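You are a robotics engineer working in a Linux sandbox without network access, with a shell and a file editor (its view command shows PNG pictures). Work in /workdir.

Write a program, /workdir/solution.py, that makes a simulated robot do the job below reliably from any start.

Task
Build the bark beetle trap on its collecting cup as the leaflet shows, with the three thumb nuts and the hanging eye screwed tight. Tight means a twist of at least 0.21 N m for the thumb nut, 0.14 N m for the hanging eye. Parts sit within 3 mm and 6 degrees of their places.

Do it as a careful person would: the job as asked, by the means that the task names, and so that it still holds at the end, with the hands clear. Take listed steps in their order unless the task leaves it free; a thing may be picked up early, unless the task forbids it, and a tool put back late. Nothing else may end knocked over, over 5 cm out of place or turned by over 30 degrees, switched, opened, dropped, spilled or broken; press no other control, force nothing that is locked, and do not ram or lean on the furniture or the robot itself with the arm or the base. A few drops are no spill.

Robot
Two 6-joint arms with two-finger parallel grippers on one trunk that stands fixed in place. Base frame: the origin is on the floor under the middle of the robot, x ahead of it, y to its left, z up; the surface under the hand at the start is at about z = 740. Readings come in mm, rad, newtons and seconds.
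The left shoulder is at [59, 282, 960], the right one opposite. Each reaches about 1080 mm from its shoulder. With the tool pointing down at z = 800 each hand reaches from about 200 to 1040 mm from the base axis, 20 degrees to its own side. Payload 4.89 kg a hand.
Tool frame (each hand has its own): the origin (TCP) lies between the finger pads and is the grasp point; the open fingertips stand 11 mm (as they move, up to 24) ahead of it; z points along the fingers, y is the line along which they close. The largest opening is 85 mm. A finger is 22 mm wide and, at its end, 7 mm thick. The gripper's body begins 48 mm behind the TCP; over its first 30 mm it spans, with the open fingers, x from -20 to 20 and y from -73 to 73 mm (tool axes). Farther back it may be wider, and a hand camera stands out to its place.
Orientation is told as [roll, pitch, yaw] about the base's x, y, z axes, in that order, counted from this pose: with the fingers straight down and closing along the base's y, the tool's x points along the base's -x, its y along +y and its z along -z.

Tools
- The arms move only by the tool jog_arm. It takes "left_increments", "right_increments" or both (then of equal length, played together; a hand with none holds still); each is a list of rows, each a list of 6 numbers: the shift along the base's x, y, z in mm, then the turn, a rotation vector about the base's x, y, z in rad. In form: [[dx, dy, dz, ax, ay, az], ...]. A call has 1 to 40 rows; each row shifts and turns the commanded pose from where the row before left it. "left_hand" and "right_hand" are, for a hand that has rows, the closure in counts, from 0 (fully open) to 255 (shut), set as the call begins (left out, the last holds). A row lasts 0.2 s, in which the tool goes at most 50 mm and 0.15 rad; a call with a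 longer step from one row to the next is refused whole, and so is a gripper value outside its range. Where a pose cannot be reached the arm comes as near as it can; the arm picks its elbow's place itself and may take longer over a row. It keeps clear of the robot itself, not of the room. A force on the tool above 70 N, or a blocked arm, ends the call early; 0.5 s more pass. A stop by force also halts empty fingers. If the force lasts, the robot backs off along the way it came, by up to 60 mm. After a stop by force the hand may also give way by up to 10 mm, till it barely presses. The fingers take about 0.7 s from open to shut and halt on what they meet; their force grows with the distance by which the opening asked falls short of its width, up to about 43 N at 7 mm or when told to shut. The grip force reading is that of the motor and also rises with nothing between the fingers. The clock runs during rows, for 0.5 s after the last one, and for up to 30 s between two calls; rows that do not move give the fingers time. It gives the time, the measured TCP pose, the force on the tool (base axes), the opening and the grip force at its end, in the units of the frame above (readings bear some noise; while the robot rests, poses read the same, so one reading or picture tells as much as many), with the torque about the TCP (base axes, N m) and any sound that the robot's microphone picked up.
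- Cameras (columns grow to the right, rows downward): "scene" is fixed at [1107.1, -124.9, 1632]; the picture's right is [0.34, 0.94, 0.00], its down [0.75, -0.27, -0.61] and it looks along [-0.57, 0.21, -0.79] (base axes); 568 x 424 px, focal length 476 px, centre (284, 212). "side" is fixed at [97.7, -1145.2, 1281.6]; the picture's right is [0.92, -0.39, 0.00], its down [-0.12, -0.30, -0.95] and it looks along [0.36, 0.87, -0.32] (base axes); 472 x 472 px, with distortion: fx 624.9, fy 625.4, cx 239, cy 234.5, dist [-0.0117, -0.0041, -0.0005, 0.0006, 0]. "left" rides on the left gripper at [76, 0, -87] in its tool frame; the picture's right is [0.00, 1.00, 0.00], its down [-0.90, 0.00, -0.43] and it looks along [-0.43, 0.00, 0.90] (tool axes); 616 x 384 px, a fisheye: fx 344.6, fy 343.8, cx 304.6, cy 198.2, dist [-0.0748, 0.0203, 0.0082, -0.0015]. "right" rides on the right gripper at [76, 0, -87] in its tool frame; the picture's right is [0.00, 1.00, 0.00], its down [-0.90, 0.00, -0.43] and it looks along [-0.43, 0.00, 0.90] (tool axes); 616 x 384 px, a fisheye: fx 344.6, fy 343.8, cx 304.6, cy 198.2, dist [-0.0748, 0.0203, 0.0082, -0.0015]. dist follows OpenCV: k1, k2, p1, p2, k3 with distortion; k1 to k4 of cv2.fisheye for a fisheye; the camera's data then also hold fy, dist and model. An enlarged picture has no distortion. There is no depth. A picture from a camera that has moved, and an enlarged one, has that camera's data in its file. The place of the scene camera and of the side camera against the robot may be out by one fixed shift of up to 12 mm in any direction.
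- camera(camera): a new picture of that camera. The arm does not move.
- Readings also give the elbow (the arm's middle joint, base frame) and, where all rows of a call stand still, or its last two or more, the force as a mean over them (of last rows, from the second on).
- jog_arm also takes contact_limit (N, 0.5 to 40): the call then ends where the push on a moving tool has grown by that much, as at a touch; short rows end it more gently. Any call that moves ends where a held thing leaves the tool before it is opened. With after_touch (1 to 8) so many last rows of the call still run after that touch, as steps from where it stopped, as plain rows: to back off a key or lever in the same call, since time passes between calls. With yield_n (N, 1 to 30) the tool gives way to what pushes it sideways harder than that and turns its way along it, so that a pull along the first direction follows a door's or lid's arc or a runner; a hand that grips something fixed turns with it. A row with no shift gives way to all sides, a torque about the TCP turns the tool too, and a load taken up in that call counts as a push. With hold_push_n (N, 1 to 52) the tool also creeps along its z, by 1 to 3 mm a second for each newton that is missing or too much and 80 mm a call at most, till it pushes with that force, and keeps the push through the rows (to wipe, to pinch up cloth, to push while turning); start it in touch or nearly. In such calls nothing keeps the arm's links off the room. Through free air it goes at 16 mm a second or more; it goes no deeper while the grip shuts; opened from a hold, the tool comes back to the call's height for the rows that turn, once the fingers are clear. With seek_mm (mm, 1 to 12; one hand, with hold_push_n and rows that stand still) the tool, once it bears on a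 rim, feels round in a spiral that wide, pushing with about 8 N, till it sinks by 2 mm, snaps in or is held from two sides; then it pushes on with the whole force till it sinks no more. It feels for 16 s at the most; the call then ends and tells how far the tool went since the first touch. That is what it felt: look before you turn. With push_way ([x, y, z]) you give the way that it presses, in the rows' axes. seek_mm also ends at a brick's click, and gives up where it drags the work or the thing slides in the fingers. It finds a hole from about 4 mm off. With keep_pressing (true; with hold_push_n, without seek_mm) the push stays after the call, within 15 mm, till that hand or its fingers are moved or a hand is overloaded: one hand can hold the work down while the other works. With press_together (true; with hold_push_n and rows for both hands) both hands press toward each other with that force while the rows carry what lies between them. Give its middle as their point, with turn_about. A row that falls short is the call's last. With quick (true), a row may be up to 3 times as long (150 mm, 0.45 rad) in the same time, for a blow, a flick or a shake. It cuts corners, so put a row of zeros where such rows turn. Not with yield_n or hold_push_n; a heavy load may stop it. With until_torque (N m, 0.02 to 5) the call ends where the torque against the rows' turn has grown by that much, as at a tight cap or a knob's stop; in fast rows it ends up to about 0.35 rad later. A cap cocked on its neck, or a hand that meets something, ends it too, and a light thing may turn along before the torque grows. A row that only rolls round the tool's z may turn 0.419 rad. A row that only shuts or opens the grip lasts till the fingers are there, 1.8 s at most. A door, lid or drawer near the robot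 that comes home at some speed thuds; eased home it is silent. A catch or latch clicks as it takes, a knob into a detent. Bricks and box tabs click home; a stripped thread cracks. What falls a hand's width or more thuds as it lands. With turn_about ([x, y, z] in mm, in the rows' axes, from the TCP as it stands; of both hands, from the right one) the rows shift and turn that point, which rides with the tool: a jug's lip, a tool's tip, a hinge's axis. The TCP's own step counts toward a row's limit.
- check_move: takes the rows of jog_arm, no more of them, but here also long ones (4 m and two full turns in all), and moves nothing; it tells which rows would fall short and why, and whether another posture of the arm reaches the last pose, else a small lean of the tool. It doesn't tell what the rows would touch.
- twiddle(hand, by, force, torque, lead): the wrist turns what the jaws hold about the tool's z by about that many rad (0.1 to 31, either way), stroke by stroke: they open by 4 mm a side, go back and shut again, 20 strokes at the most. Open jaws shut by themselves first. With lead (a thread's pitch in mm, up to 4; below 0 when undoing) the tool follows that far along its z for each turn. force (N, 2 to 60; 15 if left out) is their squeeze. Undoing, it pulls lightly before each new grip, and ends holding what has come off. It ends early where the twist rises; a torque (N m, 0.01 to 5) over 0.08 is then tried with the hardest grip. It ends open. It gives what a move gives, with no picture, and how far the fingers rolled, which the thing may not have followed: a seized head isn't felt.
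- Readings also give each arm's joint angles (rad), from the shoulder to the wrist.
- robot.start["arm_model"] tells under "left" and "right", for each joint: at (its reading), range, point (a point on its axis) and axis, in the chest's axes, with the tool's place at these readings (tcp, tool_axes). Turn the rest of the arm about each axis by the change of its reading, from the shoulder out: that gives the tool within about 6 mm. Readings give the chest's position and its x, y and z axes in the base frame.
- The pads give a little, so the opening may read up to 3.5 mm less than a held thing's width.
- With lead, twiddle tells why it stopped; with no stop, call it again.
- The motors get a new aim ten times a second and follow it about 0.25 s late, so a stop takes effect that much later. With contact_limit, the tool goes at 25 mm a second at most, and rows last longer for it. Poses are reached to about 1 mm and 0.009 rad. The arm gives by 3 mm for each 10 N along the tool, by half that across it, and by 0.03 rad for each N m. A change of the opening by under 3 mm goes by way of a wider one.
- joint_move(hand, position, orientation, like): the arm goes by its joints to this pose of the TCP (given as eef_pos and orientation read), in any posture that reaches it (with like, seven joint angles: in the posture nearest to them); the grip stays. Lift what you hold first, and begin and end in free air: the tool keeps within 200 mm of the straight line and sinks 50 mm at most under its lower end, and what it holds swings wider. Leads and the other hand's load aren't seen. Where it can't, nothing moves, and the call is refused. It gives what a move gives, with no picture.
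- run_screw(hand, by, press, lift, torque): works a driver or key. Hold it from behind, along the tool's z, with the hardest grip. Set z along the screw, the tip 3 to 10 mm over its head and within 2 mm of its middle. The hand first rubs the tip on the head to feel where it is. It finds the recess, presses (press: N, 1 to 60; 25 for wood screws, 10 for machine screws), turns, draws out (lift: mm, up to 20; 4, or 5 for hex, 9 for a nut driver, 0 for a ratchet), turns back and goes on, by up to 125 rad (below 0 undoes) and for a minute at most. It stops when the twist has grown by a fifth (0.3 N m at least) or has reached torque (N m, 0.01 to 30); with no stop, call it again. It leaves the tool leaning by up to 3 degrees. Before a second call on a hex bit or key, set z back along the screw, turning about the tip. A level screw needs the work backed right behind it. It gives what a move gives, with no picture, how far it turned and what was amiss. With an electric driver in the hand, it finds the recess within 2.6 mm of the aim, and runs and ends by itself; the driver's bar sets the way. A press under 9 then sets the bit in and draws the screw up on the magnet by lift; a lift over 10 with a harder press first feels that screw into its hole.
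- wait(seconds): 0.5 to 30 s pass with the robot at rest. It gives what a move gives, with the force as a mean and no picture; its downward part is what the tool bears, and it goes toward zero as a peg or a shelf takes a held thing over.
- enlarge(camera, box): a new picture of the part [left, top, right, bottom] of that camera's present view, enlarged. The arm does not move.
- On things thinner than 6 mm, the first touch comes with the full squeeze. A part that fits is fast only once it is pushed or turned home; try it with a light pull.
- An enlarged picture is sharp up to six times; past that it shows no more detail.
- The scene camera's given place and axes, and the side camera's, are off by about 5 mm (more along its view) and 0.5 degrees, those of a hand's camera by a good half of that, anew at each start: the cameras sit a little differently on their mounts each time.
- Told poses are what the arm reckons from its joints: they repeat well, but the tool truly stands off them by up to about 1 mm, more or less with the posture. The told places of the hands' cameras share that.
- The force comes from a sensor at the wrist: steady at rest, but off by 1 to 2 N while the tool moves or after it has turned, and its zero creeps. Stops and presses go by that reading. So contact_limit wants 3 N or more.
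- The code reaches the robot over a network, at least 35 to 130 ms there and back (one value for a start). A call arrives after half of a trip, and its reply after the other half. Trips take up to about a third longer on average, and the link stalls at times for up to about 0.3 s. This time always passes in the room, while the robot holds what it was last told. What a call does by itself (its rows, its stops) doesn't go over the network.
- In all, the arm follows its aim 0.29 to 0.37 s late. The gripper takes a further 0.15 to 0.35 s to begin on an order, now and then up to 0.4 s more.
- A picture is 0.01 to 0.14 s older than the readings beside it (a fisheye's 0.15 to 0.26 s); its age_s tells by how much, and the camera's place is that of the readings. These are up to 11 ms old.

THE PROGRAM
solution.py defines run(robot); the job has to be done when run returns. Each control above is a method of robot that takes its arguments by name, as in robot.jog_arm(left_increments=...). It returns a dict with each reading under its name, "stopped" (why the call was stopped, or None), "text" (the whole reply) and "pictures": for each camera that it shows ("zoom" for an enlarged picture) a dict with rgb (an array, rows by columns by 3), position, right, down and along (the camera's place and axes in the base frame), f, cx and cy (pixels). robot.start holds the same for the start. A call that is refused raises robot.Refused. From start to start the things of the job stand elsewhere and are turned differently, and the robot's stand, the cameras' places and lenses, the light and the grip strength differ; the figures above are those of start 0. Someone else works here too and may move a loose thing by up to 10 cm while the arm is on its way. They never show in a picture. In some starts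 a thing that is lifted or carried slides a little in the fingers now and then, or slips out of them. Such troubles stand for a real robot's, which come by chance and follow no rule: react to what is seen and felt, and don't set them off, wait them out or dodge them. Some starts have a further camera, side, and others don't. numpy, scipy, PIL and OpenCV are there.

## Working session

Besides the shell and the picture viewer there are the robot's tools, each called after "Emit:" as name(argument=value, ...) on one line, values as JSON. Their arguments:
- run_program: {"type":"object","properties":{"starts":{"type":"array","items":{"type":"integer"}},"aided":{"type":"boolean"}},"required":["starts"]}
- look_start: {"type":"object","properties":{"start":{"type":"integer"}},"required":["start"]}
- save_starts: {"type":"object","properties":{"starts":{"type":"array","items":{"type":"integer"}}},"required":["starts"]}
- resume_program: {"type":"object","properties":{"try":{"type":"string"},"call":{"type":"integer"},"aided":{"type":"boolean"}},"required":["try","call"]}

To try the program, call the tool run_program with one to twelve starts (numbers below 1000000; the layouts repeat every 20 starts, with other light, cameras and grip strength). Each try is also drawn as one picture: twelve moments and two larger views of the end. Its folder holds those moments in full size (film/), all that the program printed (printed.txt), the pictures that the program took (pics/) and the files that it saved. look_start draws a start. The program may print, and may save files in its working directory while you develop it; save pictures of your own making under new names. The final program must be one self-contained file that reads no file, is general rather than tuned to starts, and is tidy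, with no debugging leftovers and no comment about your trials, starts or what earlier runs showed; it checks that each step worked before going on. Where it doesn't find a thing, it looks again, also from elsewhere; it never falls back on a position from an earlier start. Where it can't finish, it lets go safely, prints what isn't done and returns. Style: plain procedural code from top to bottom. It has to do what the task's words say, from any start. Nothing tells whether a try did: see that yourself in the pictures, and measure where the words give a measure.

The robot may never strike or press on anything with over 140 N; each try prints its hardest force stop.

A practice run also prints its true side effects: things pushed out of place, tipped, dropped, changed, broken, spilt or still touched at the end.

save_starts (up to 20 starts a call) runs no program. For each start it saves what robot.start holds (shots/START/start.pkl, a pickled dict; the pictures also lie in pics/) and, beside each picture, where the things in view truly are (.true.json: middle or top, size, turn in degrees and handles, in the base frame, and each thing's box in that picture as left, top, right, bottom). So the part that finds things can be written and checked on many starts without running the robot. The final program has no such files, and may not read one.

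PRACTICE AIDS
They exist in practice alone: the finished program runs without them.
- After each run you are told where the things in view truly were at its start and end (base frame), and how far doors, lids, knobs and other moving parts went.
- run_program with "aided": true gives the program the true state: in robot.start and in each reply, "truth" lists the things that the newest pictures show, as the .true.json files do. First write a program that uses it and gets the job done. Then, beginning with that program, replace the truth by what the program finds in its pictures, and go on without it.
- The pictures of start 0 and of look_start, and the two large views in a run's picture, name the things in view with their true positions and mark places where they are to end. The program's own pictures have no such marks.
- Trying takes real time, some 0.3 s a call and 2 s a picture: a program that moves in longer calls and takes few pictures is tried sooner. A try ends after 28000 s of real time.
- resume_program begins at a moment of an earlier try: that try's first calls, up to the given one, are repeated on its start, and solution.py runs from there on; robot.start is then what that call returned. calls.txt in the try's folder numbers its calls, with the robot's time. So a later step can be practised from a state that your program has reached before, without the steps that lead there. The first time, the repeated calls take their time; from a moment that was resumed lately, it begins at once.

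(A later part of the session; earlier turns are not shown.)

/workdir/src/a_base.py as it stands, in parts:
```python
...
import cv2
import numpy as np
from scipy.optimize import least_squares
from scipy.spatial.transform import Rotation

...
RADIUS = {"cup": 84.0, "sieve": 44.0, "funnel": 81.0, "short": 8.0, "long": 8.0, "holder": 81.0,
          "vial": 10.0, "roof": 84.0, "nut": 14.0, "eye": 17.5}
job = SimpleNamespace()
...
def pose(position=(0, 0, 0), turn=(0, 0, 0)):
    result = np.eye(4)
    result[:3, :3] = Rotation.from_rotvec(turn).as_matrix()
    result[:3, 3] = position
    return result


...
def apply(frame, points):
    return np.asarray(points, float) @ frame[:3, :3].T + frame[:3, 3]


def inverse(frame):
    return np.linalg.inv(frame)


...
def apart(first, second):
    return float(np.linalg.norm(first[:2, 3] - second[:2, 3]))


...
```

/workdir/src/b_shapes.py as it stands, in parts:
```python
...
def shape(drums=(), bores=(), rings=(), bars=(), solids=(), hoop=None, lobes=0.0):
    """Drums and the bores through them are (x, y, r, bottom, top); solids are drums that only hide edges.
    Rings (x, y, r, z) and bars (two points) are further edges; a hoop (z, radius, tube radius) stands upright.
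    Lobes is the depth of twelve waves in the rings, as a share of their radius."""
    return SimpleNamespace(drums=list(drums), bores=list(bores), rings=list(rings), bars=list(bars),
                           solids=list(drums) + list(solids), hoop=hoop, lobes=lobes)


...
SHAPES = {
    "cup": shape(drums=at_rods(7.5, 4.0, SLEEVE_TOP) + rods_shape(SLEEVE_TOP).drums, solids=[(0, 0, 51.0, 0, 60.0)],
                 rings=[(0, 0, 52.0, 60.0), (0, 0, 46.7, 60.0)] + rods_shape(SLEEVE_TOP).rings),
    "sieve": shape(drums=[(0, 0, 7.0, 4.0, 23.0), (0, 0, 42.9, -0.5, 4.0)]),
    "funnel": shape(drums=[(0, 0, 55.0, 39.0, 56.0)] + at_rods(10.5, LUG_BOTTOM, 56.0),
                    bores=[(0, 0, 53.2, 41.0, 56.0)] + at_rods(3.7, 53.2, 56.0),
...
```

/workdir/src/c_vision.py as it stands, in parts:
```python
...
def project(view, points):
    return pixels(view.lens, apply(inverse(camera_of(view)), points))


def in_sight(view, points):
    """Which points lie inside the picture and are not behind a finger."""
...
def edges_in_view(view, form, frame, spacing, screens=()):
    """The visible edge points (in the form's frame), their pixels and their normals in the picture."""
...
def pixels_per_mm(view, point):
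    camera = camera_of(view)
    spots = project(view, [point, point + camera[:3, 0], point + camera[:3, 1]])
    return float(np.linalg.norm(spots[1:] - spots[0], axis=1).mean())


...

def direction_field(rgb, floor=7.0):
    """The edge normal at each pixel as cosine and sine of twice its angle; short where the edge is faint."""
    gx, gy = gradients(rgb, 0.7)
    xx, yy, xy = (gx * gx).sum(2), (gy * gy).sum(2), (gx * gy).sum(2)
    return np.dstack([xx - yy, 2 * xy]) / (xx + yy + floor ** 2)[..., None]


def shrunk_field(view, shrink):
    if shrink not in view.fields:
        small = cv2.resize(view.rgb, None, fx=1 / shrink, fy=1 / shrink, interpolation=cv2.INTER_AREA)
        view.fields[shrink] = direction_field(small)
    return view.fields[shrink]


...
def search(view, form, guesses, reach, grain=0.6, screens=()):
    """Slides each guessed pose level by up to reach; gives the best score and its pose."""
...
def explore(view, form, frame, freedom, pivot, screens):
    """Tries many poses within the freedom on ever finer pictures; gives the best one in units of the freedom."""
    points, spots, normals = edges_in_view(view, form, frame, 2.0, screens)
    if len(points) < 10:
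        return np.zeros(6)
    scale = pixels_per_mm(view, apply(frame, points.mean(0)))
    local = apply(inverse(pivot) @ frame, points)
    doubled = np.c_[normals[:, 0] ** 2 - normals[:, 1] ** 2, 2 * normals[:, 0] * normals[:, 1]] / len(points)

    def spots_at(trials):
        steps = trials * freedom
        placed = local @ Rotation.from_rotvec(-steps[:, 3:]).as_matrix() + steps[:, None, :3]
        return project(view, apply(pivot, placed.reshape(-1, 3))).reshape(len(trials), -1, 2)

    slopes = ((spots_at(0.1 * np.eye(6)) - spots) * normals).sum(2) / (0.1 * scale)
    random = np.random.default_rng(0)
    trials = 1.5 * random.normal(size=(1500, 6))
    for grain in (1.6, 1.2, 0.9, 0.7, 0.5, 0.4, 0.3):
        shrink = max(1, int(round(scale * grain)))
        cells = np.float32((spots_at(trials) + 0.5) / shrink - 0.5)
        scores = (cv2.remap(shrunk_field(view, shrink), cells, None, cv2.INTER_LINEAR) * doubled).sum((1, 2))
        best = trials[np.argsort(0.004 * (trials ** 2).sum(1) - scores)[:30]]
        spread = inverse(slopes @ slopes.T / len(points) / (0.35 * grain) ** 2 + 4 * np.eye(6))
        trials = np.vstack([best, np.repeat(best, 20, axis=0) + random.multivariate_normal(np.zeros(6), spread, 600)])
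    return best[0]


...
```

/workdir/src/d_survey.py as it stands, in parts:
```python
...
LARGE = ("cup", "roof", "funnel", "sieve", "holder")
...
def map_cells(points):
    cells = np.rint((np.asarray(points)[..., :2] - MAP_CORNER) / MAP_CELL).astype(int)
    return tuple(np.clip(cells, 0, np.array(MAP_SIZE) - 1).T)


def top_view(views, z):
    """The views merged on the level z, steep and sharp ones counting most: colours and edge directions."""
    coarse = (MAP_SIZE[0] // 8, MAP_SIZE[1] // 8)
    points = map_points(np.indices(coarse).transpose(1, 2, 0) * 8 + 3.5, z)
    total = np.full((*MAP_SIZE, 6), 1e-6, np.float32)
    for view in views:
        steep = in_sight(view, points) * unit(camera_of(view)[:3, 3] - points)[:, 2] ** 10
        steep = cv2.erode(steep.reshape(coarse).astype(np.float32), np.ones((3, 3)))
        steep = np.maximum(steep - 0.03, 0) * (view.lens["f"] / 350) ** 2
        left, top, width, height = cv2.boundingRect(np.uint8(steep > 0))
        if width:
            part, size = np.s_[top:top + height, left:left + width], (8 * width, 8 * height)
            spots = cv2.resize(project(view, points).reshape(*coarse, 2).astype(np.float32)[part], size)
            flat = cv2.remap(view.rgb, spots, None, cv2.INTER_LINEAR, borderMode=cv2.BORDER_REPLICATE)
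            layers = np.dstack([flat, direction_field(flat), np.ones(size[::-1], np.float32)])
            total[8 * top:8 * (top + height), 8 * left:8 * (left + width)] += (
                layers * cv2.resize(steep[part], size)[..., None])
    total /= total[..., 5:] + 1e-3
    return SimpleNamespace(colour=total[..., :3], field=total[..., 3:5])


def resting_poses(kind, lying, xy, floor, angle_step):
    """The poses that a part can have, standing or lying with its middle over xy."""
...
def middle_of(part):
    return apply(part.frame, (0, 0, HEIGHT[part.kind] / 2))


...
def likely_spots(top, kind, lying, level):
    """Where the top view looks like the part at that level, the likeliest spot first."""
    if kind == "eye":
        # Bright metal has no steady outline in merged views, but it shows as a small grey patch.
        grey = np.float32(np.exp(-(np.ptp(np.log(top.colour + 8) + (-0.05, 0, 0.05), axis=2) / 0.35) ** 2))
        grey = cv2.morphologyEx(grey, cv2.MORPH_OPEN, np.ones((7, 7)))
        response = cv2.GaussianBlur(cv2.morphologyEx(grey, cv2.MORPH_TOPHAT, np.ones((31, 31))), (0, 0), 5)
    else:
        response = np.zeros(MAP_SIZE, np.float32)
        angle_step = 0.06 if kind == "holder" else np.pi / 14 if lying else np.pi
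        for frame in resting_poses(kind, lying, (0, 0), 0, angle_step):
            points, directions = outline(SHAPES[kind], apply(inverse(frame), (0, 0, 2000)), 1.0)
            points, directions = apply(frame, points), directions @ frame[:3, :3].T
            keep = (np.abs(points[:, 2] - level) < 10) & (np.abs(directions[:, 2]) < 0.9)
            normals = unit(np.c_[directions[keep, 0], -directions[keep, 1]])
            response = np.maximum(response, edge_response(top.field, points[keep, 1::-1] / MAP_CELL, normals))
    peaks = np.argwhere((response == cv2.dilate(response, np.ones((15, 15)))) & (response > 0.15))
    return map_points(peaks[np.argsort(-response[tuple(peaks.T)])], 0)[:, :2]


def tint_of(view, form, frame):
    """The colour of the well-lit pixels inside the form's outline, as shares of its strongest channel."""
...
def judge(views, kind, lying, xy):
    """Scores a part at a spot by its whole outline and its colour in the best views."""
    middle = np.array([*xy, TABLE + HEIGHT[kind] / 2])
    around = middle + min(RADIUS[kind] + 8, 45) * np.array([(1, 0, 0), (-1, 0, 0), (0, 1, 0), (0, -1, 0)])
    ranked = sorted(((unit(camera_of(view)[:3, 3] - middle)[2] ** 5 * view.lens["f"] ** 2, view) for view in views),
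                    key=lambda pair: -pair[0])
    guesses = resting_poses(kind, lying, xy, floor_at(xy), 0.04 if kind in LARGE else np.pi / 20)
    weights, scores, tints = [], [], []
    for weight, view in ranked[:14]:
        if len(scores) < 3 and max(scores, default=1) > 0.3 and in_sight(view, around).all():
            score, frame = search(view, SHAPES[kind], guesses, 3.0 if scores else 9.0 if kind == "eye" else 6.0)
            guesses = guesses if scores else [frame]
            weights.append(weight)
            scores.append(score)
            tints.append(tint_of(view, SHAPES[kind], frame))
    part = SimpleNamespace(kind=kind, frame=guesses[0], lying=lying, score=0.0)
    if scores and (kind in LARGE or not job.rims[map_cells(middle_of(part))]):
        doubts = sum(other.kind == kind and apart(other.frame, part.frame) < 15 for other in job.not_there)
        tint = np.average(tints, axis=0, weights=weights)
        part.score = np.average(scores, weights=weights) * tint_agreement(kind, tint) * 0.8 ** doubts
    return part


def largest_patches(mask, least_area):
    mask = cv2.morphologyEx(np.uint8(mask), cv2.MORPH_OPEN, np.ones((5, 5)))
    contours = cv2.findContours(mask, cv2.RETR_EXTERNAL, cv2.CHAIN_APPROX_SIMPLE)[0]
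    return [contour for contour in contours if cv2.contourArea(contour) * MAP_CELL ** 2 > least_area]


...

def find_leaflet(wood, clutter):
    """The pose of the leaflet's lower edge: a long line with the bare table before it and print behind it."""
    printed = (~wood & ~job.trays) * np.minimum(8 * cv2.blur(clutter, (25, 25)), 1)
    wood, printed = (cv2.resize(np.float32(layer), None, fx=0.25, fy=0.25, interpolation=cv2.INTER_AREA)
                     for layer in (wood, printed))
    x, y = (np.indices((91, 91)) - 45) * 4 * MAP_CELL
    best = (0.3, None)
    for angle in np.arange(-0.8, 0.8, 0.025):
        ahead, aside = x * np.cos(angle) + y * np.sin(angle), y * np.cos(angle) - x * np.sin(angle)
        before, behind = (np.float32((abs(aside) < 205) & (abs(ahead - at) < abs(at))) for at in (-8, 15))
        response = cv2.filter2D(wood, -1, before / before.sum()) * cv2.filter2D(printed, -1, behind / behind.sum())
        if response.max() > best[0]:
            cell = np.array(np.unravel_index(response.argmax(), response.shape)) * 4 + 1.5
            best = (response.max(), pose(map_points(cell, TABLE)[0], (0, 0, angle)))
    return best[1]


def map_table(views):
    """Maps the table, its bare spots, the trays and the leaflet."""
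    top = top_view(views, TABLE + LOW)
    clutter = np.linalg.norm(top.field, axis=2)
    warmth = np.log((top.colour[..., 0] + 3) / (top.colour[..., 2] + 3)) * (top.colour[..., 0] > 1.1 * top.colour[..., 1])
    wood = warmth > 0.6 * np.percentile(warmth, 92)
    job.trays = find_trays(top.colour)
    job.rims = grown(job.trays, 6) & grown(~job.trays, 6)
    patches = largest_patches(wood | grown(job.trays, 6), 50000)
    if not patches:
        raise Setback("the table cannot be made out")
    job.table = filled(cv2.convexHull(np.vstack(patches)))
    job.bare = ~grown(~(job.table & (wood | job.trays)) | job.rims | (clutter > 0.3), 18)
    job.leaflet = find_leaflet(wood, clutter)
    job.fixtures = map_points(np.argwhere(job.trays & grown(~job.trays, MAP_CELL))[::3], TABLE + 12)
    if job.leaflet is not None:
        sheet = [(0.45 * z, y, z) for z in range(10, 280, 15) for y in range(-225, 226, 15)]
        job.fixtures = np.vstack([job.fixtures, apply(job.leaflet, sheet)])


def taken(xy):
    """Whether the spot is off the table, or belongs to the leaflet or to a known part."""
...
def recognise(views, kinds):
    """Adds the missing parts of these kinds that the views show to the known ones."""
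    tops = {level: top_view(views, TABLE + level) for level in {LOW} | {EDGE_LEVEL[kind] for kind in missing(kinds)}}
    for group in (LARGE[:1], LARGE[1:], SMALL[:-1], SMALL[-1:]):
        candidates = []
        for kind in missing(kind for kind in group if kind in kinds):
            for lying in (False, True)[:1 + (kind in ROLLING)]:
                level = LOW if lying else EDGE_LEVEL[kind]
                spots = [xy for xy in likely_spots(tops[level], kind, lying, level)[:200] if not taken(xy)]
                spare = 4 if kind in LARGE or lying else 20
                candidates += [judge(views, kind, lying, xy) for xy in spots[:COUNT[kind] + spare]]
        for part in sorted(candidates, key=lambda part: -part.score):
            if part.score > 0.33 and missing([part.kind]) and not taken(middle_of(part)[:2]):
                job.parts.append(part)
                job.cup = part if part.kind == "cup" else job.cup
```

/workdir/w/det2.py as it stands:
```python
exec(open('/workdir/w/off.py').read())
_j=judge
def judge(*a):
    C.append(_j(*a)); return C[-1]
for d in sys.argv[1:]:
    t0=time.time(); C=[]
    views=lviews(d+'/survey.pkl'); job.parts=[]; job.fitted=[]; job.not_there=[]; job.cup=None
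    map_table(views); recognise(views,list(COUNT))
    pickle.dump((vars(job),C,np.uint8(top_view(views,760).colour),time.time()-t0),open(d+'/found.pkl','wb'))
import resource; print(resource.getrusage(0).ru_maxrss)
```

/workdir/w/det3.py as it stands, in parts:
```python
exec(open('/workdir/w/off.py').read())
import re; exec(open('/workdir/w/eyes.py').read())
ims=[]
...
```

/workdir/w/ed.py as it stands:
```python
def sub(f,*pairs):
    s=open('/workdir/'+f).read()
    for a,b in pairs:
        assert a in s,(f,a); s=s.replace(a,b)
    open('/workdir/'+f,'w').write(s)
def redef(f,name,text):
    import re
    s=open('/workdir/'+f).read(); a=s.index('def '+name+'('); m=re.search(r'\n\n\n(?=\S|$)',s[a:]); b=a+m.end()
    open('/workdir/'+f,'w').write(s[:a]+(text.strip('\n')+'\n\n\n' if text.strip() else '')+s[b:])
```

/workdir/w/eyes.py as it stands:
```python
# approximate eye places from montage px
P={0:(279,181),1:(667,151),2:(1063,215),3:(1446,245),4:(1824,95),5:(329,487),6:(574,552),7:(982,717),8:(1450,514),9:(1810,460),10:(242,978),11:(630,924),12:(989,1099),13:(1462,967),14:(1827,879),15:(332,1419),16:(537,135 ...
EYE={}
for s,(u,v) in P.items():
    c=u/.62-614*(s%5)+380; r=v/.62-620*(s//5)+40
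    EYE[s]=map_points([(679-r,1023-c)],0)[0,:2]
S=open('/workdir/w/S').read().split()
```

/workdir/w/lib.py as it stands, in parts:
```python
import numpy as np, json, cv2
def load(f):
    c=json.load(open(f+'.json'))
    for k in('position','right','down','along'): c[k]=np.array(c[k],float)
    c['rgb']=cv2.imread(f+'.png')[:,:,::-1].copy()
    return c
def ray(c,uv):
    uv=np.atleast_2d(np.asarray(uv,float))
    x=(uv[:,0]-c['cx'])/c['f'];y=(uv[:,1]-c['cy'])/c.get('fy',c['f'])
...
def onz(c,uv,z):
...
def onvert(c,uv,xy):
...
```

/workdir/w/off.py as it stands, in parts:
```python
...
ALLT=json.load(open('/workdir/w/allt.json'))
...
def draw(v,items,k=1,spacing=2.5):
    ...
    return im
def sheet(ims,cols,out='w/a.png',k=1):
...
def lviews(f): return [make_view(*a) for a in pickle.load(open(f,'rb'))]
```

```bash
cd /workdir; free -m | head -2; python3 - <<'EOF'
import sys; sys.path.insert(0,'w')
from ed import *
redef('src/c_vision.py','search','''def search(view, form, guesses, reach):
    """Slides each guessed pose level by up to reach; gives the best score and its pose."""
    best = (0.0, guesses[0])
    for guess in guesses:
        points, spots, normals = edges_in_view(view, form, guess, 2.0)
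        if len(points) < 10:
            continue
        middle = apply(guess, points.mean(0))
        scale = pixels_per_mm(view, middle)
        shrink = max(1, int(round(0.6 * scale)))
        span = int(1.2 * reach * scale / shrink) + 1
        field = cv2.copyMakeBorder(shrunk_field(view, shrink), span, span + 1, span, span + 1, cv2.BORDER_CONSTANT)
        cols, rows = ((spots + 0.5) / shrink).astype(int).T
        patches = sliding_window_view(field, (2 * span + 1, 2 * span + 1, 2))[rows, cols, 0]
        response = (patches.reshape(len(points), -1, 2) @ np.float32(doubled(normals))[..., None]).sum((0, 2))
        slopes = (project(view, middle + np.eye(3)[:2]) - project(view, middle)) / shrink
        shifts = (np.indices(patches.shape[1:3])[::-1].reshape(2, -1).T - span) @ inverse(slopes)
        peak = np.argmax(response - 2 * (np.linalg.norm(shifts, axis=1) > reach))
        if response[peak] > best[0]:
            best = (float(response[peak]), pose((*shifts[peak], 0)) @ guess)
    return best
''')
redef('src/c_vision.py','edge_response','''def doubled(normals):
    """Edge normals in the form of the direction field, weighted to give a mean."""
    return np.c_[normals[:, 0] ** 2 - normals[:, 1] ** 2, 2 * normals[:, 0] * normals[:, 1]] / len(normals)


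def edge_response(field, offsets, normals):
    """At each pixel, how well the field agrees with edges at these offsets from it."""
    size = int(np.abs(offsets).max()) + 2
    kernel = np.zeros((2 * size + 1, 2 * size + 1, 2), np.float32)
    cols, rows = (np.rint(offsets).astype(int) + size).T
    np.add.at(kernel, (rows, cols), doubled(normals))
    return sum(cv2.filter2D(field[..., i], -1, kernel[..., i], borderType=cv2.BORDER_CONSTANT) for i in (0, 1))
''')
sub('src/c_vision.py',("    doubled = np.c_[normals[:, 0] ** 2 - normals[:, 1] ** 2, 2 * normals[:, 0] * normals[:, 1]] / len(points)\n",""),
("cv2.INTER_LINEAR) * doubled).sum","cv2.INTER_LINEAR) * doubled(normals)).sum"))
sub('src/a_base.py',("import numpy as np\n","import numpy as np\nfrom numpy.lib.stride_tricks import sliding_window_view\n"))
sub('src/d_survey.py',("    return SimpleNamespace(colour=total[..., :3], field=total[..., 3:5])","    return SimpleNamespace(colour=np.int16(total[..., :3]), field=total[..., 3:5].copy())"))
EOF
S=($(cat w/S)); export OMP_NUM_THREADS=1 OPENBLAS_NUM_THREADS=1;  (python3 w/det2.py ${S[@]:0:10} & python3 w/det2.py ${S[@]:10:10} ; wait) 2>&1 | tail; python3 w/det3.py .55 $(cat w/S)
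```

```text
               total        used        free      shared  buff/cache   available
Mem:            3984         353        3474          13         382        3631
301884
293008
0 20s cup .60 roo .66 fun .52 sie .74 hol .79 sho .81/.35 lon .87 via .93/.56 nut .67/.33 eye .48
1 21s cup .59 roo .73 fun .56 sie .75 hol .71 sho .82/.55 lon .83/.40 via .78/.55 nut .61/.35 eye .59/.30
2 16s cup .52 roo .70 fun .53 sie .74 hol .73 sho .79/.40 lon .78/.46 via .82/.49 nut .68/.39 eye .70/.37
3 18s cup .59 roo .67 fun .68 sie .62 hol .74 sho .83 lon .67 via .85/.45 nut .56 eye .57
4 18s cup .47 roo .68 fun .53 sie .76 hol .72 sho .57L WRONG(792,153)/.53 lon .56/.33 via .82/.47 nut .74/.31 eye .56
5 21s cup .51 roo .63 fun .70 sie .77 hol .75 sho .75L/.33 lon .73 via .87/.42 nut .56 eye .53
6 18s cup .55 roo .66 fun .64 sie .73 hol .72 sho .78/.45 lon .81/.34 via .76/.51 nut .69/.34 eye .49/.43
7 18s cup .64 roo .73 fun .45 sie .66 hol .73 sho .58 lon .79/.40 via .81/.57 nut .63/.37 eye .64/.44
8 17s cup .39 roo .62 fun .66 sie .64 hol .57 sho .54L WRONG(503,-124)/.53 lon .68/.32 via .78/.41 nut .59 eye .51/.33
9 17s cup .63 roo .64/.41 fun .66 sie .80 hol .77 sho .75/.44 lon .82/.37 via .71/.41 nut .68/.34 eye .46
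10 19s cup .51 roo .58/.42 fun .44 sie .80 hol .80 sho .57/.39 lon .81/.42 via .71/.47 nut .62/.42 eye .63/.30
11 18s cup .66 roo .75 fun .58 sie .83 hol .75 sho MISSING .83 lon .81/.39 via .80/.46 nut .67/.36 eye .56
12 16s cup .50 roo .73 fun MISSING .67 sie .76 hol .77 sho .86/.37 lon .78 via .84/.63 nut .58/.35 eye .58/.30
13 16s cup .63 roo .62 fun .56 sie .87 hol .77 sho .74 lon .88/.36 via .86/.47 nut .69/.35 eye .56/.38
14 18s cup .61 roo .72 fun .64 sie .74 hol .75 sho .69/.38 lon .59/.43 via .80/.44 nut .67 eye .56
15 22s cup .62 roo .70 fun .68 sie .77 hol .76 sho .89/.33 lon .85/.34 via .88/.45 nut .65/.40 eye .55
16 17s cup .45 roo .57 fun .48 sie .72 hol .72 sho .61/.36 lon .80L/.33 via .82/.38 nut .59/.35 eye .36 WRONG(583,617)/.36
17 17s cup .59 roo .69 fun .62 sie .71 hol .77 sho .73L lon .68/.44 via .87/.61 nut .49/.31 eye .64/.39
18 16s cup .43 roo .56 fun .49 sie .68 hol .77 sho .81 lon .84/.45 via .85/.49 nut .65/.50 eye .49 WRONG(632,657)/.46
19 19s cup .50 roo .72 fun .63 sie .85 hol .75 sho .84 lon .87/.43 via .81/.50 nut .71/.35 eye .51/.39
```

View /workdir/w/a.png

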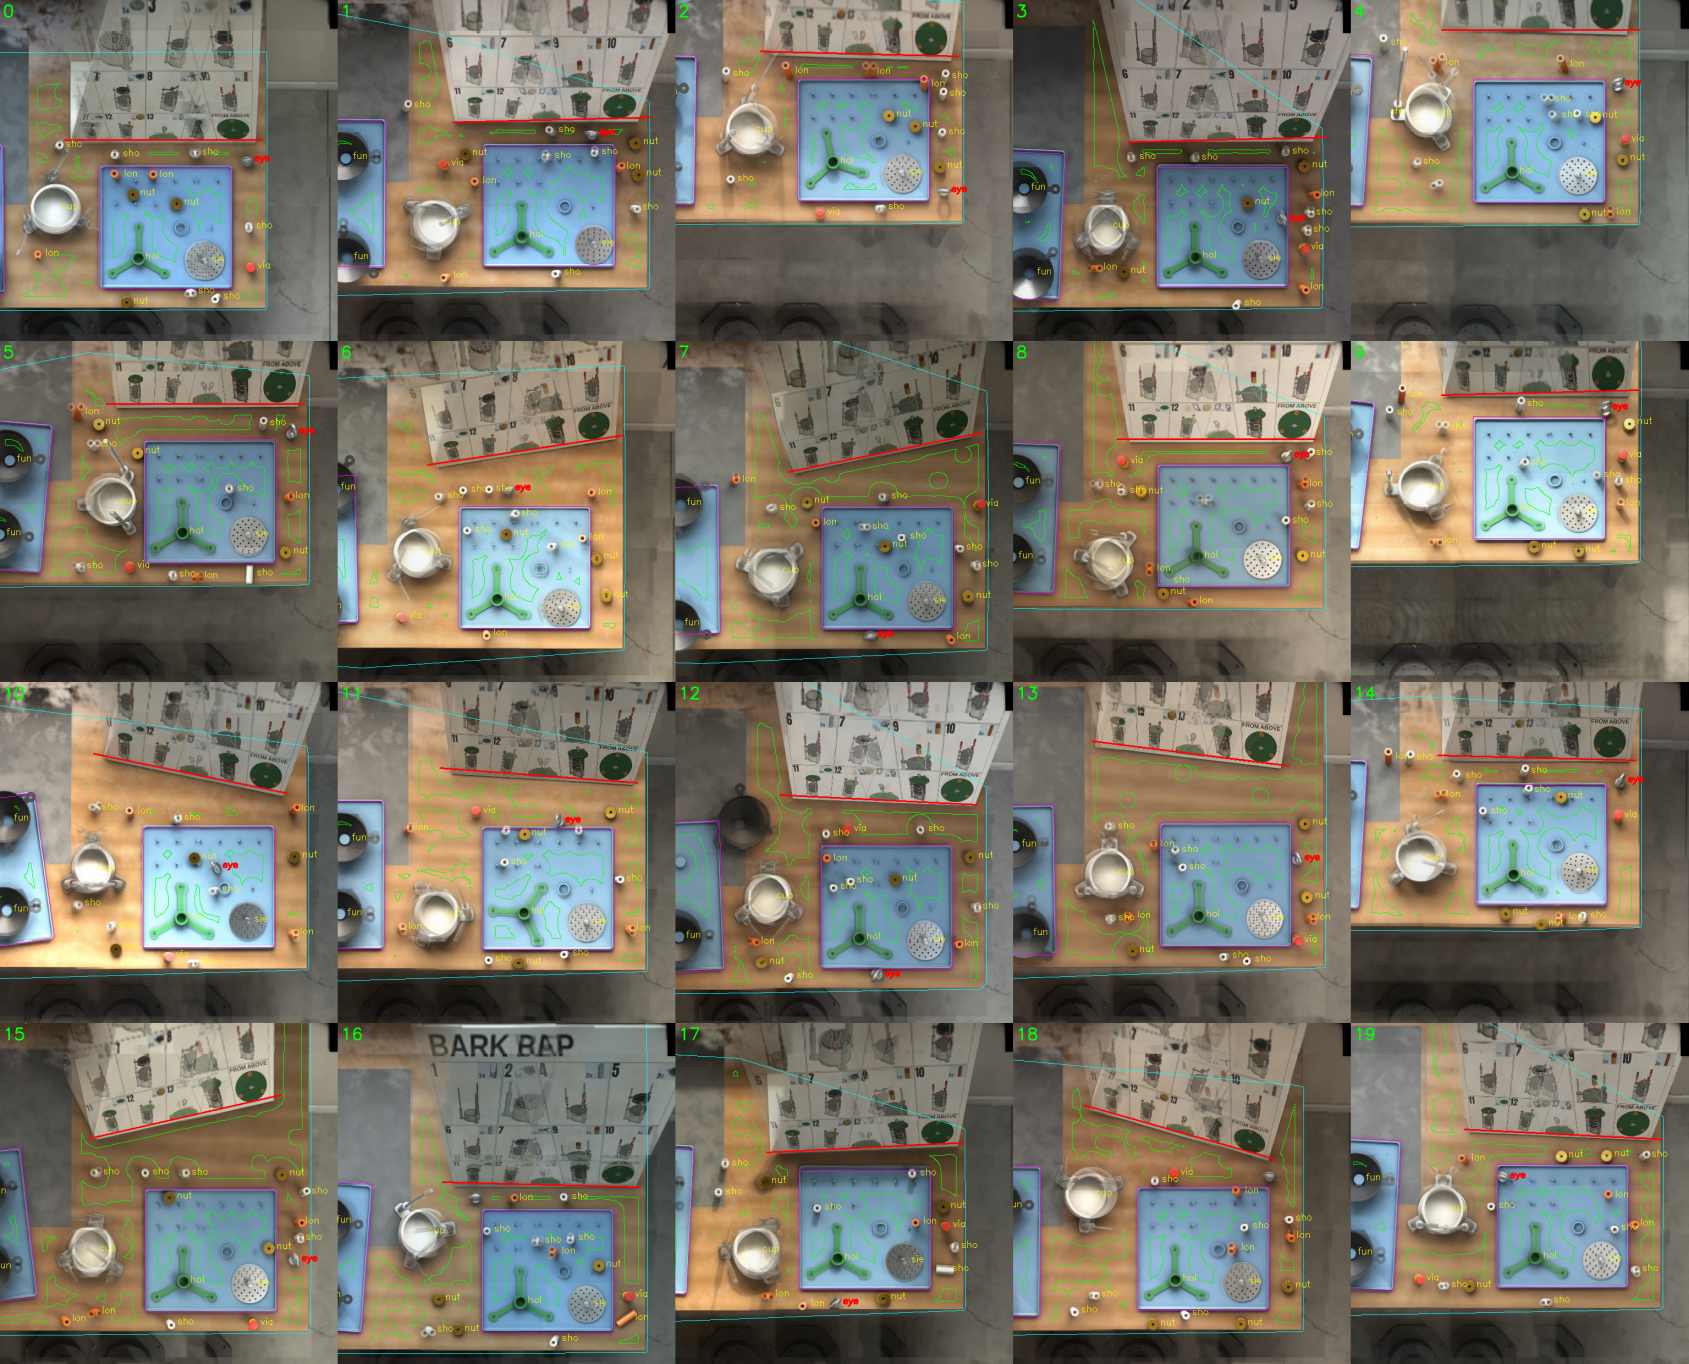

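```bash
cd /workdir; python3 - <<'EOF'
import sys; sys.path.insert(0,'w')
from ed import *
sub('src/d_survey.py',
('''    if scores and (kind in LARGE or not job.rims[map_cells(middle_of(part))]):
        doubts = sum(other.kind == kind and apart(other.frame, part.frame) < 15 for other in job.not_there)
''','''    if scores:
        doubts = sum(other.kind == kind and apart(other.frame, part.frame) < 15 for other in job.not_there)
        doubts += lying + int((lying or kind == "eye") and job.rims[map_cells(middle_of(part))])
'''),
('''np.ones((31, 31))), (0, 0), 5)
''','''np.ones((31, 31))), (0, 0), 5)
        response *= cv2.blur(np.float32(job.wood | job.trays), (55, 55)) > 0.5
'''),
('''    wood = warmth > 0.6 * np.percentile(warmth, 92)
''','''    job.wood = warmth > 0.55 * np.percentile(warmth, 92)
'''),
('largest_patches(wood |','largest_patches(job.wood |'),('(wood | job.trays)) | job.rims','(job.wood | job.trays)) | job.rims'),
('find_leaflet(wood, clutter)','find_leaflet(clutter)'),('(~wood & ~job.trays)','(~job.wood & ~job.trays)'),('for layer in (wood, printed)','for layer in (job.wood, printed)'),
('''view.lens["f"] ** 2, view)''','''view.lens["f"] ** 1.5, view)'''),
('part.score > 0.33 and','part.score > 0.3 and'),
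)
sub('src/c_vision.py',('''def direction_field(rgb, floor=7.0):''','''def direction_field(rgb):'''),
('''    return np.dstack([xx - yy, 2 * xy]) / (xx + yy + floor ** 2)[..., None]''','''    faint = 10 + 0.3 * cv2.blur(rgb.max(2).astype(np.float32), (5, 5))
    return np.dstack([xx - yy, 2 * xy]) / (xx + yy + faint)[..., None]'''))
EOF
S=($(cat w/S)); export OMP_NUM_THREADS=1 OPENBLAS_NUM_THREADS=1;  (python3 w/det2.py ${S[@]:0:10} & python3 w/det2.py ${S[@]:10:10} ; wait) 2>&1 | tail; python3 w/det3.py .55 $(cat w/S) | sed 's/ roo.*fun/ fun/; s/ sie.*sho/ sho/; s/ via.*nut/ nut/'
```

```text
291092
294368
0 20s cup .60 fun .57 sho .80 lon .87 nut .69/.33 eye .52/.31
1 18s cup .51 fun .60 sho .80/.46 lon .80/.31 nut .64/.33 eye .60/.46
2 20s cup .49 fun .58 sho .77/.36 lon .75/.35 nut .68/.38 eye .68/.35
3 19s cup .58 fun .71 sho .81 lon .69 nut .59 eye .58/.43
4 18s cup .45 fun .58 sho .53/.45 lon .56 nut .75/.32 eye .55/.32
5 17s cup .52 fun .74 sho .60L/.32 lon .72 nut .59/.33 eye .55
6 19s cup .53 fun .66 sho .74 lon .80 nut .68/.34 eye .49/.42
7 18s cup .65 fun .50 sho .58 lon .79/.40 nut .65/.36 eye .66/.42
8 17s cup .39 fun .70 sho .52/.43 lon .67 nut .61 eye .50/.35
9 19s cup .61 fun .68 sho .73/.41 lon .80 nut .68/.36 eye .47/.37
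10 18s cup .49 fun .46 sho .56/.38 lon .79/.33 nut .65/.39 eye .61/.38
11 18s cup .64 fun .60 sho .81 lon .78/.39 nut .67/.36 eye .54/.41
12 18s cup .52 fun MISSING .71 sho .83 lon .77 nut .60/.33 eye .59/.32
13 21s cup .63 fun .60 sho .74 lon .87/.33 nut .70/.36 eye .57/.40
14 17s cup .57 fun .68 sho .66/.31 lon .58/.34 nut .67/.32 eye .58/.31
15 17s cup .60 fun .71 sho .87 lon .82/.34 nut .68/.39 eye .55
16 19s cup .42 fun .52 sho .61/.34 lon .63L/.32 nut .60/.35 eye .37 WRONG(583,617)/.36
17 18s cup .58 fun .68 sho .59L lon .67/.41 nut .52/.31 eye .62/.38
18 18s cup .43 fun .53 sho .80 lon .84/.35 nut .66/.49 eye .49/.47
19 20s cup .50 fun .67 sho .83 lon .85/.31 nut .72/.34 eye .51/.41
```

```bash
cd /workdir; python3 - <<'EOF'
exec(open('/workdir/w/off.py').read()); exec(open('/workdir/w/eyes.py').read())
ims=[]
_s=search
def search(v,form,g,reach):
    r=_s(v,form,g,reach); print('  ',round(v.lens['f']),round(r[0],2),tint_of(v,form,r[1]),end='')
    im=draw(v,[(form,r[1])],spacing=3); P=edges_in_view(v,form,r[1],2)[1]; c=(P.min(0)+P.max(0))/2; w=int(np.ptp(P,axis=0).max()*1.3)
    ims.append(cv2.resize(cv2.getRectSubPix(im,(w,w),tuple(c)),(220,220))); return r
for s,kind,xy in [(12,'funnel',None),(16,'eye',EYE[16]),(16,'eye',(583,617)),(18,'eye',(632,657)),(8,'cup',None),(16,'cup',None)]:
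    J,C,im,dt=pickle.load(open(S[s]+'/found.pkl','rb')); vars(job).update(J); views=lviews(S[s]+'/survey.pkl')
    if kind=='funnel':
        xy=max([t['centre'][:2] for t in ALLT['12'] if 'funnel' in t['name']]); print(xy,taken(np.array(xy)),[(c.frame[:2,3].round(),round(c.score,2)) for c in C if c.kind==kind])
    if kind=='cup': xy=job.cup.frame[:2,3]
    print(judge(views,kind,False,np.array(xy)).score)
sheet(ims,6)
EOF
```

```text
[741.0, 75.0] False [(array([470., 216.]), np.float64(0.75)), (array([424., 430.]), np.float64(0.71)), (array([440., 302.]), np.float64(0.19)), (array([ 461., -329.]), np.float64(0.2)), (array([727.,  78.]), np.float64(0.25)), (array([335., 357.]), np.float64(0.18)), (array([450., -55.]), np.float64(0.18))]
   797 0.1 [1.   0.95 0.87]0.0998181477189064
   793 0.5 [0.91 0.98 1.  ]   345 0.51 [0.96 1.   1.  ]   345 0.48 [0.91 0.98 1.  ]0.49825587806888055
   345 0.48 [1.   0.99 0.98]   345 0.19 [1.   0.97 0.93]   345 0.42 [1.   0.88 0.88]0.36000978949038176
   345 0.55 [1.   0.93 0.88]   345 0.14 [1.   0.9  0.79]   345 0.18 [1.   0.96 0.91]0.3566353306409132
   794 0.46 [1.   0.9  0.74]   345 0.47 [1.   0.89 0.78]   345 0.33 [1.   0.95 0.97]0.4399852201458734
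   801 0.63 [1.   1.   0.94]   345 0.54 [1.   0.84 0.65]   345 0.28 [0.66 0.86 1.  ]0.5545600796041315
```

View /workdir/w/a.png

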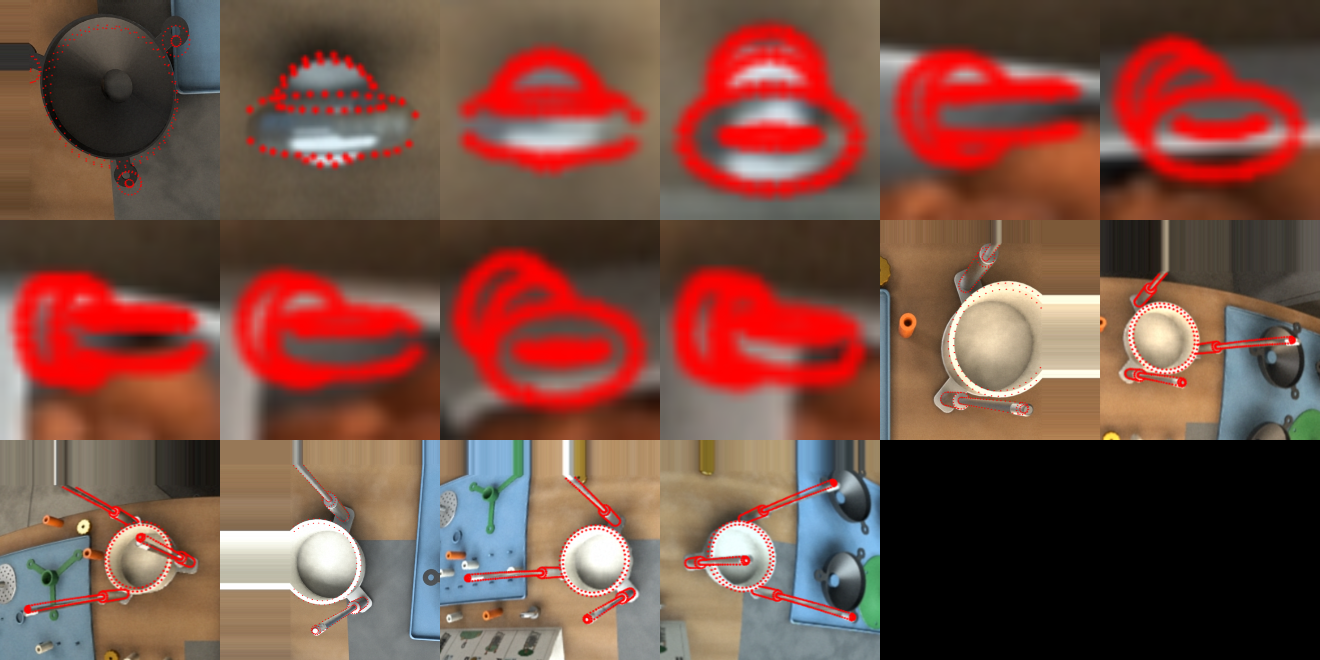

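```bash
cd /workdir; python3 - <<'EOF'
exec(open('/workdir/w/off.py').read()); exec(open('/workdir/w/eyes.py').read())
print([t for t in ALLT['12'] if 'funnel' in t['name']])
J,C,im,dt=pickle.load(open(S[16]+'/found.pkl','rb')); vars(job).update(J); print(EYE[16],[(c.frame[:2,3].round().tolist(),round(float(c.score),2)) for c in C if c.kind=='eye'], cv2.blur(np.float32(job.wood | job.trays), (55, 55))[map_cells(EYE[16])])
w=np.uint8(job.wood*255)[::-1,::-1]
J,C,im,dt=pickle.load(open(S[12]+'/found.pkl','rb')); vars(job).update(J); views=lviews(S[12]+'/survey.pkl'); ims=[]
for v in views:
    if in_sight(v,np.array([(727,78,790.)])).all():
        r=search(v,SHAPES['funnel'],resting_poses('funnel',False,(727,78),740,.04),10); print(round(v.lens['f']),v.hand,round(r[0],2),r[1][:2,3],end='; ')
        if v.lens['f']>500: ims.append(draw(v,[(SHAPES['funnel'],r[1])]))
sheet(ims[:2]+[cv2.cvtColor(cv2.resize(w,(616,410)),8)],3,k=.7)
EOF
```

```text
[{'name': 'trap funnel', 'centre': [416.0, 438.0, 772.0], 'size': [142.0, 136.0, 56.0], 'yaw': 44.0, 'tilt': 0, 'foot_top_z': [744.0, 800.0], 'box': [532, -22, 640, 123]}, {'name': 'trap funnel', 'centre': [480.0, 222.0, 772.0], 'size': [142.0, 136.0, 56.0], 'yaw': -58.0, 'tilt': 0, 'foot_top_z': [744.0, 800.0], 'box': [353, -33, 503, 122]}, {'name': 'trap funnel', 'centre': [741.0, 75.0, 768.0], 'size': [142.0, 136.0, 56.0], 'yaw': -82.0, 'tilt': 0, 'foot_top_z': [740.0, 796.0], 'box': [228, 225, 353, 318]}]
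[649.96 -91.41] [([752.0, 707.0], 0.19), ([583.0, 617.0], 0.37), ([574.0, 668.0], 0.32), ([778.0, 552.0], 0.28), ([723.0, 562.0], 0.23), ([669.0, 553.0], 0.24), ([583.0, 579.0], 0.28), ([690.0, 506.0], 0.14), ([643.0, 509.0], 0.16), ([547.0, 521.0], 0.12), ([566.0, 511.0], 0.16), ([368.0, 699.0], 0.09), ([430.0, 698.0], 0.11), ([421.0, -404.0], 0.0), ([539.0, 707.0], 0.06), ([382.0, -414.0], 0.06), ([583.0, 699.0], 0.33), ([628.0, -179.0], 0.36), ([1024.0, 301.0], 0.1), ([498.0, 697.0], 0.1), ([794.0, 672.0], 0.3)] 0.7398347
345 left 0.62 [729.01  73.65]; 345 left 0.61 [728.34  73.03]; 793 left 0.49 [729.11  73.33]; 345 right 0.61 [728.48  73.06]; 345 left 0.63 [727.94  73.54]; 797 left 0.47 [727.82  72.68]; 345 right 0.55 [729.71  70.87]; 345 left 0.56 [727.78  74.11]; 345 right 0.68 [731.73  70.14]; 345 left 0.59 [727.16  74.07]; 345 right 0.7 [730.88  71.1 ]; 345 right 0.59 [730.33  73.78]; 
```

View /workdir/w/a.png

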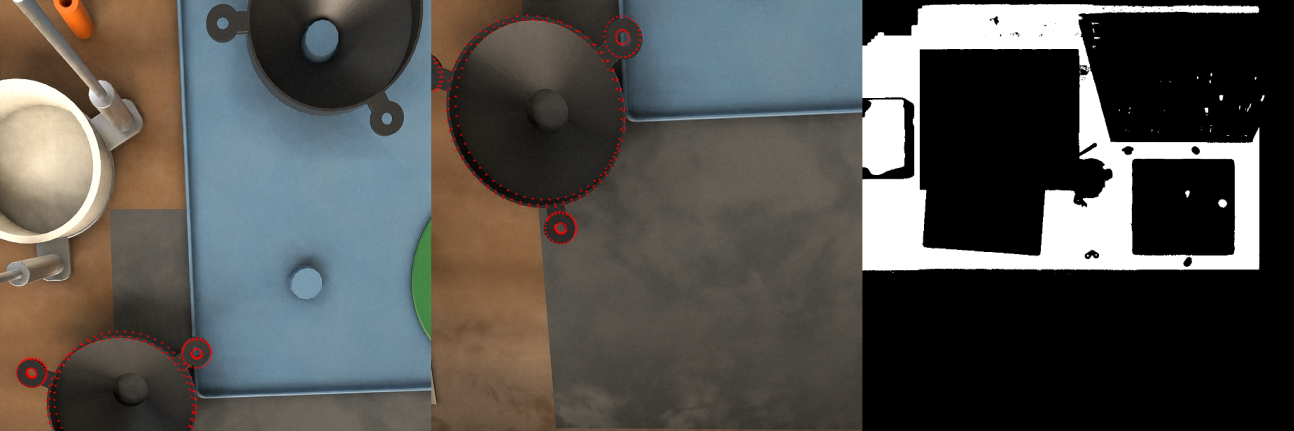

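```bash
cd /workdir; python3 - <<'EOF'
import sys; sys.path.insert(0,'w')
from ed import *
sub('src/d_survey.py',
('''        grey = np.float32(np.exp(-(np.ptp(np.log(top.colour + 8) + (-0.05, 0, 0.05), axis=2) / 0.35) ** 2))
        grey = cv2.morphologyEx(grey, cv2.MORPH_OPEN, np.ones((7, 7)))
''','''        neutral = sum(cv2.blur(top.warmth * ground, (301, 301)) / (cv2.blur(np.float32(ground), (301, 301)) + 0.01)
                      for ground in (job.wood, job.trays)) / 2
        grey = cv2.morphologyEx(-np.maximum(np.abs(top.warmth - neutral), 0.1), cv2.MORPH_OPEN, np.ones((7, 7)))
'''),
("response = cv2.GaussianBlur(cv2.morph","response = 2 * cv2.GaussianBlur(cv2.morph"),
("but it shows as a small grey patch.","but its colour lies between wood and tray."),
('''    return SimpleNamespace(colour=np.int16(total[..., :3]), field=total[..., 3:5].copy())''',
'''    return SimpleNamespace(colour=np.int16(total[..., :3]), field=total[..., 3:5].copy(),
                           warmth=np.log((total[..., 0] + 3) / (total[..., 2] + 3)))'''),
('''    warmth = np.log((top.colour[..., 0] + 3) / (top.colour[..., 2] + 3)) * (top.colour[..., 0] > 1.1 * top.colour[..., 1])
''','''    warmth = top.warmth * (np.abs(top.colour[..., 0] - 1.45 * top.colour[..., 1]) < 0.37 * top.colour[..., 1])
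'''),
('''            score, frame = search(view, SHAPES[kind], guesses, 3.0 if scores else 9.0 if kind == "eye" else 6.0)
            guesses = guesses if scores else [frame]
''','''            if not scores:
                guesses = [search(view, SHAPES[kind], guesses, 10.0)[1]]
            score, frame = search(view, SHAPES[kind], guesses, 6.0 if kind in LARGE else 4.0)
'''),
('min(RADIUS[kind] + 8, 45)','min(RADIUS[kind] + 8, 55)'))
EOF
S=($(cat w/S)); export OMP_NUM_THREADS=1 OPENBLAS_NUM_THREADS=1;  (python3 w/det2.py ${S[@]:0:10} & python3 w/det2.py ${S[@]:10:10} ; wait) 2>&1 | tail; python3 w/det3.py .55 $(cat w/S) | sed 's/ roo.*fun/ fun/; s/ sie.*sho/ sho/; s/ via.*nut/ nut/'; python3 w/det3.py .55 $(cat w/S) | grep -c "WRONG\|MISS"
```

```text
296988
304500
0 20s cup .60 fun .56 sho .81/.32 lon .87 nut .69/.34 eye .51
1 21s cup .51 fun .59 sho .80/.46 lon .80/.34 nut .64/.36 eye .58/.45
2 22s cup .51 fun .69 sho .77/.37 lon .78/.35 nut .68/.39 eye .67/.36
3 23s cup .57 fun .70 sho .82 lon .69/.30 nut .59 eye .60/.34
4 18s cup .51 fun .61 sho .55/.42 lon .59 nut .75/.33 eye .56/.35
5 23s cup .53 fun .74 sho .60L/.32 lon .84 nut .68/.33 eye .55/.33
6 24s cup .60 fun .66 sho .74 lon .81 nut .69/.34 eye .54/.34
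7 26s cup .68 fun .49 sho .63 lon .78/.40 nut .65/.37 eye .66/.38
8 23s cup .52 fun .70 sho .59/.43 lon .76 nut .65/.30 eye .50
9 20s cup .59 fun .71 sho .74/.42 lon .80 nut .68/.36 eye .47/.38
10 20s cup .50 fun .47 sho .58/.38 lon .79/.32 nut .65/.40 eye .61/.40
11 21s cup .69 fun .62 sho .81 lon .79/.39 nut .67/.38 eye .53/.40
12 21s cup .56 fun .50 sho .84 lon .85 nut .69/.34 eye .55/.41
13 21s cup .63 fun .60 sho .78 lon .87/.33 nut .71/.36 eye .57/.35
14 19s cup .57 fun .68 sho .67/.33 lon .68/.36 nut .67/.35 eye .58/.31
15 22s cup .54 fun .72 sho .87 lon .82/.35 nut .68/.40 eye .55/.32
16 23s cup .49 fun .52 sho .64/.33 lon .64L/.32 nut .61/.35 eye .46/.38
17 26s cup .54 fun .68 sho .59L lon .77/.41 nut .59/.32 eye .62/.40
18 24s cup .42 fun .57 sho .80 lon .84/.35 nut .66/.49 eye .50/.35
19 21s cup .53 fun .67 sho .83/.41 lon .85/.31 nut .72/.35 eye .49/.39
0
```

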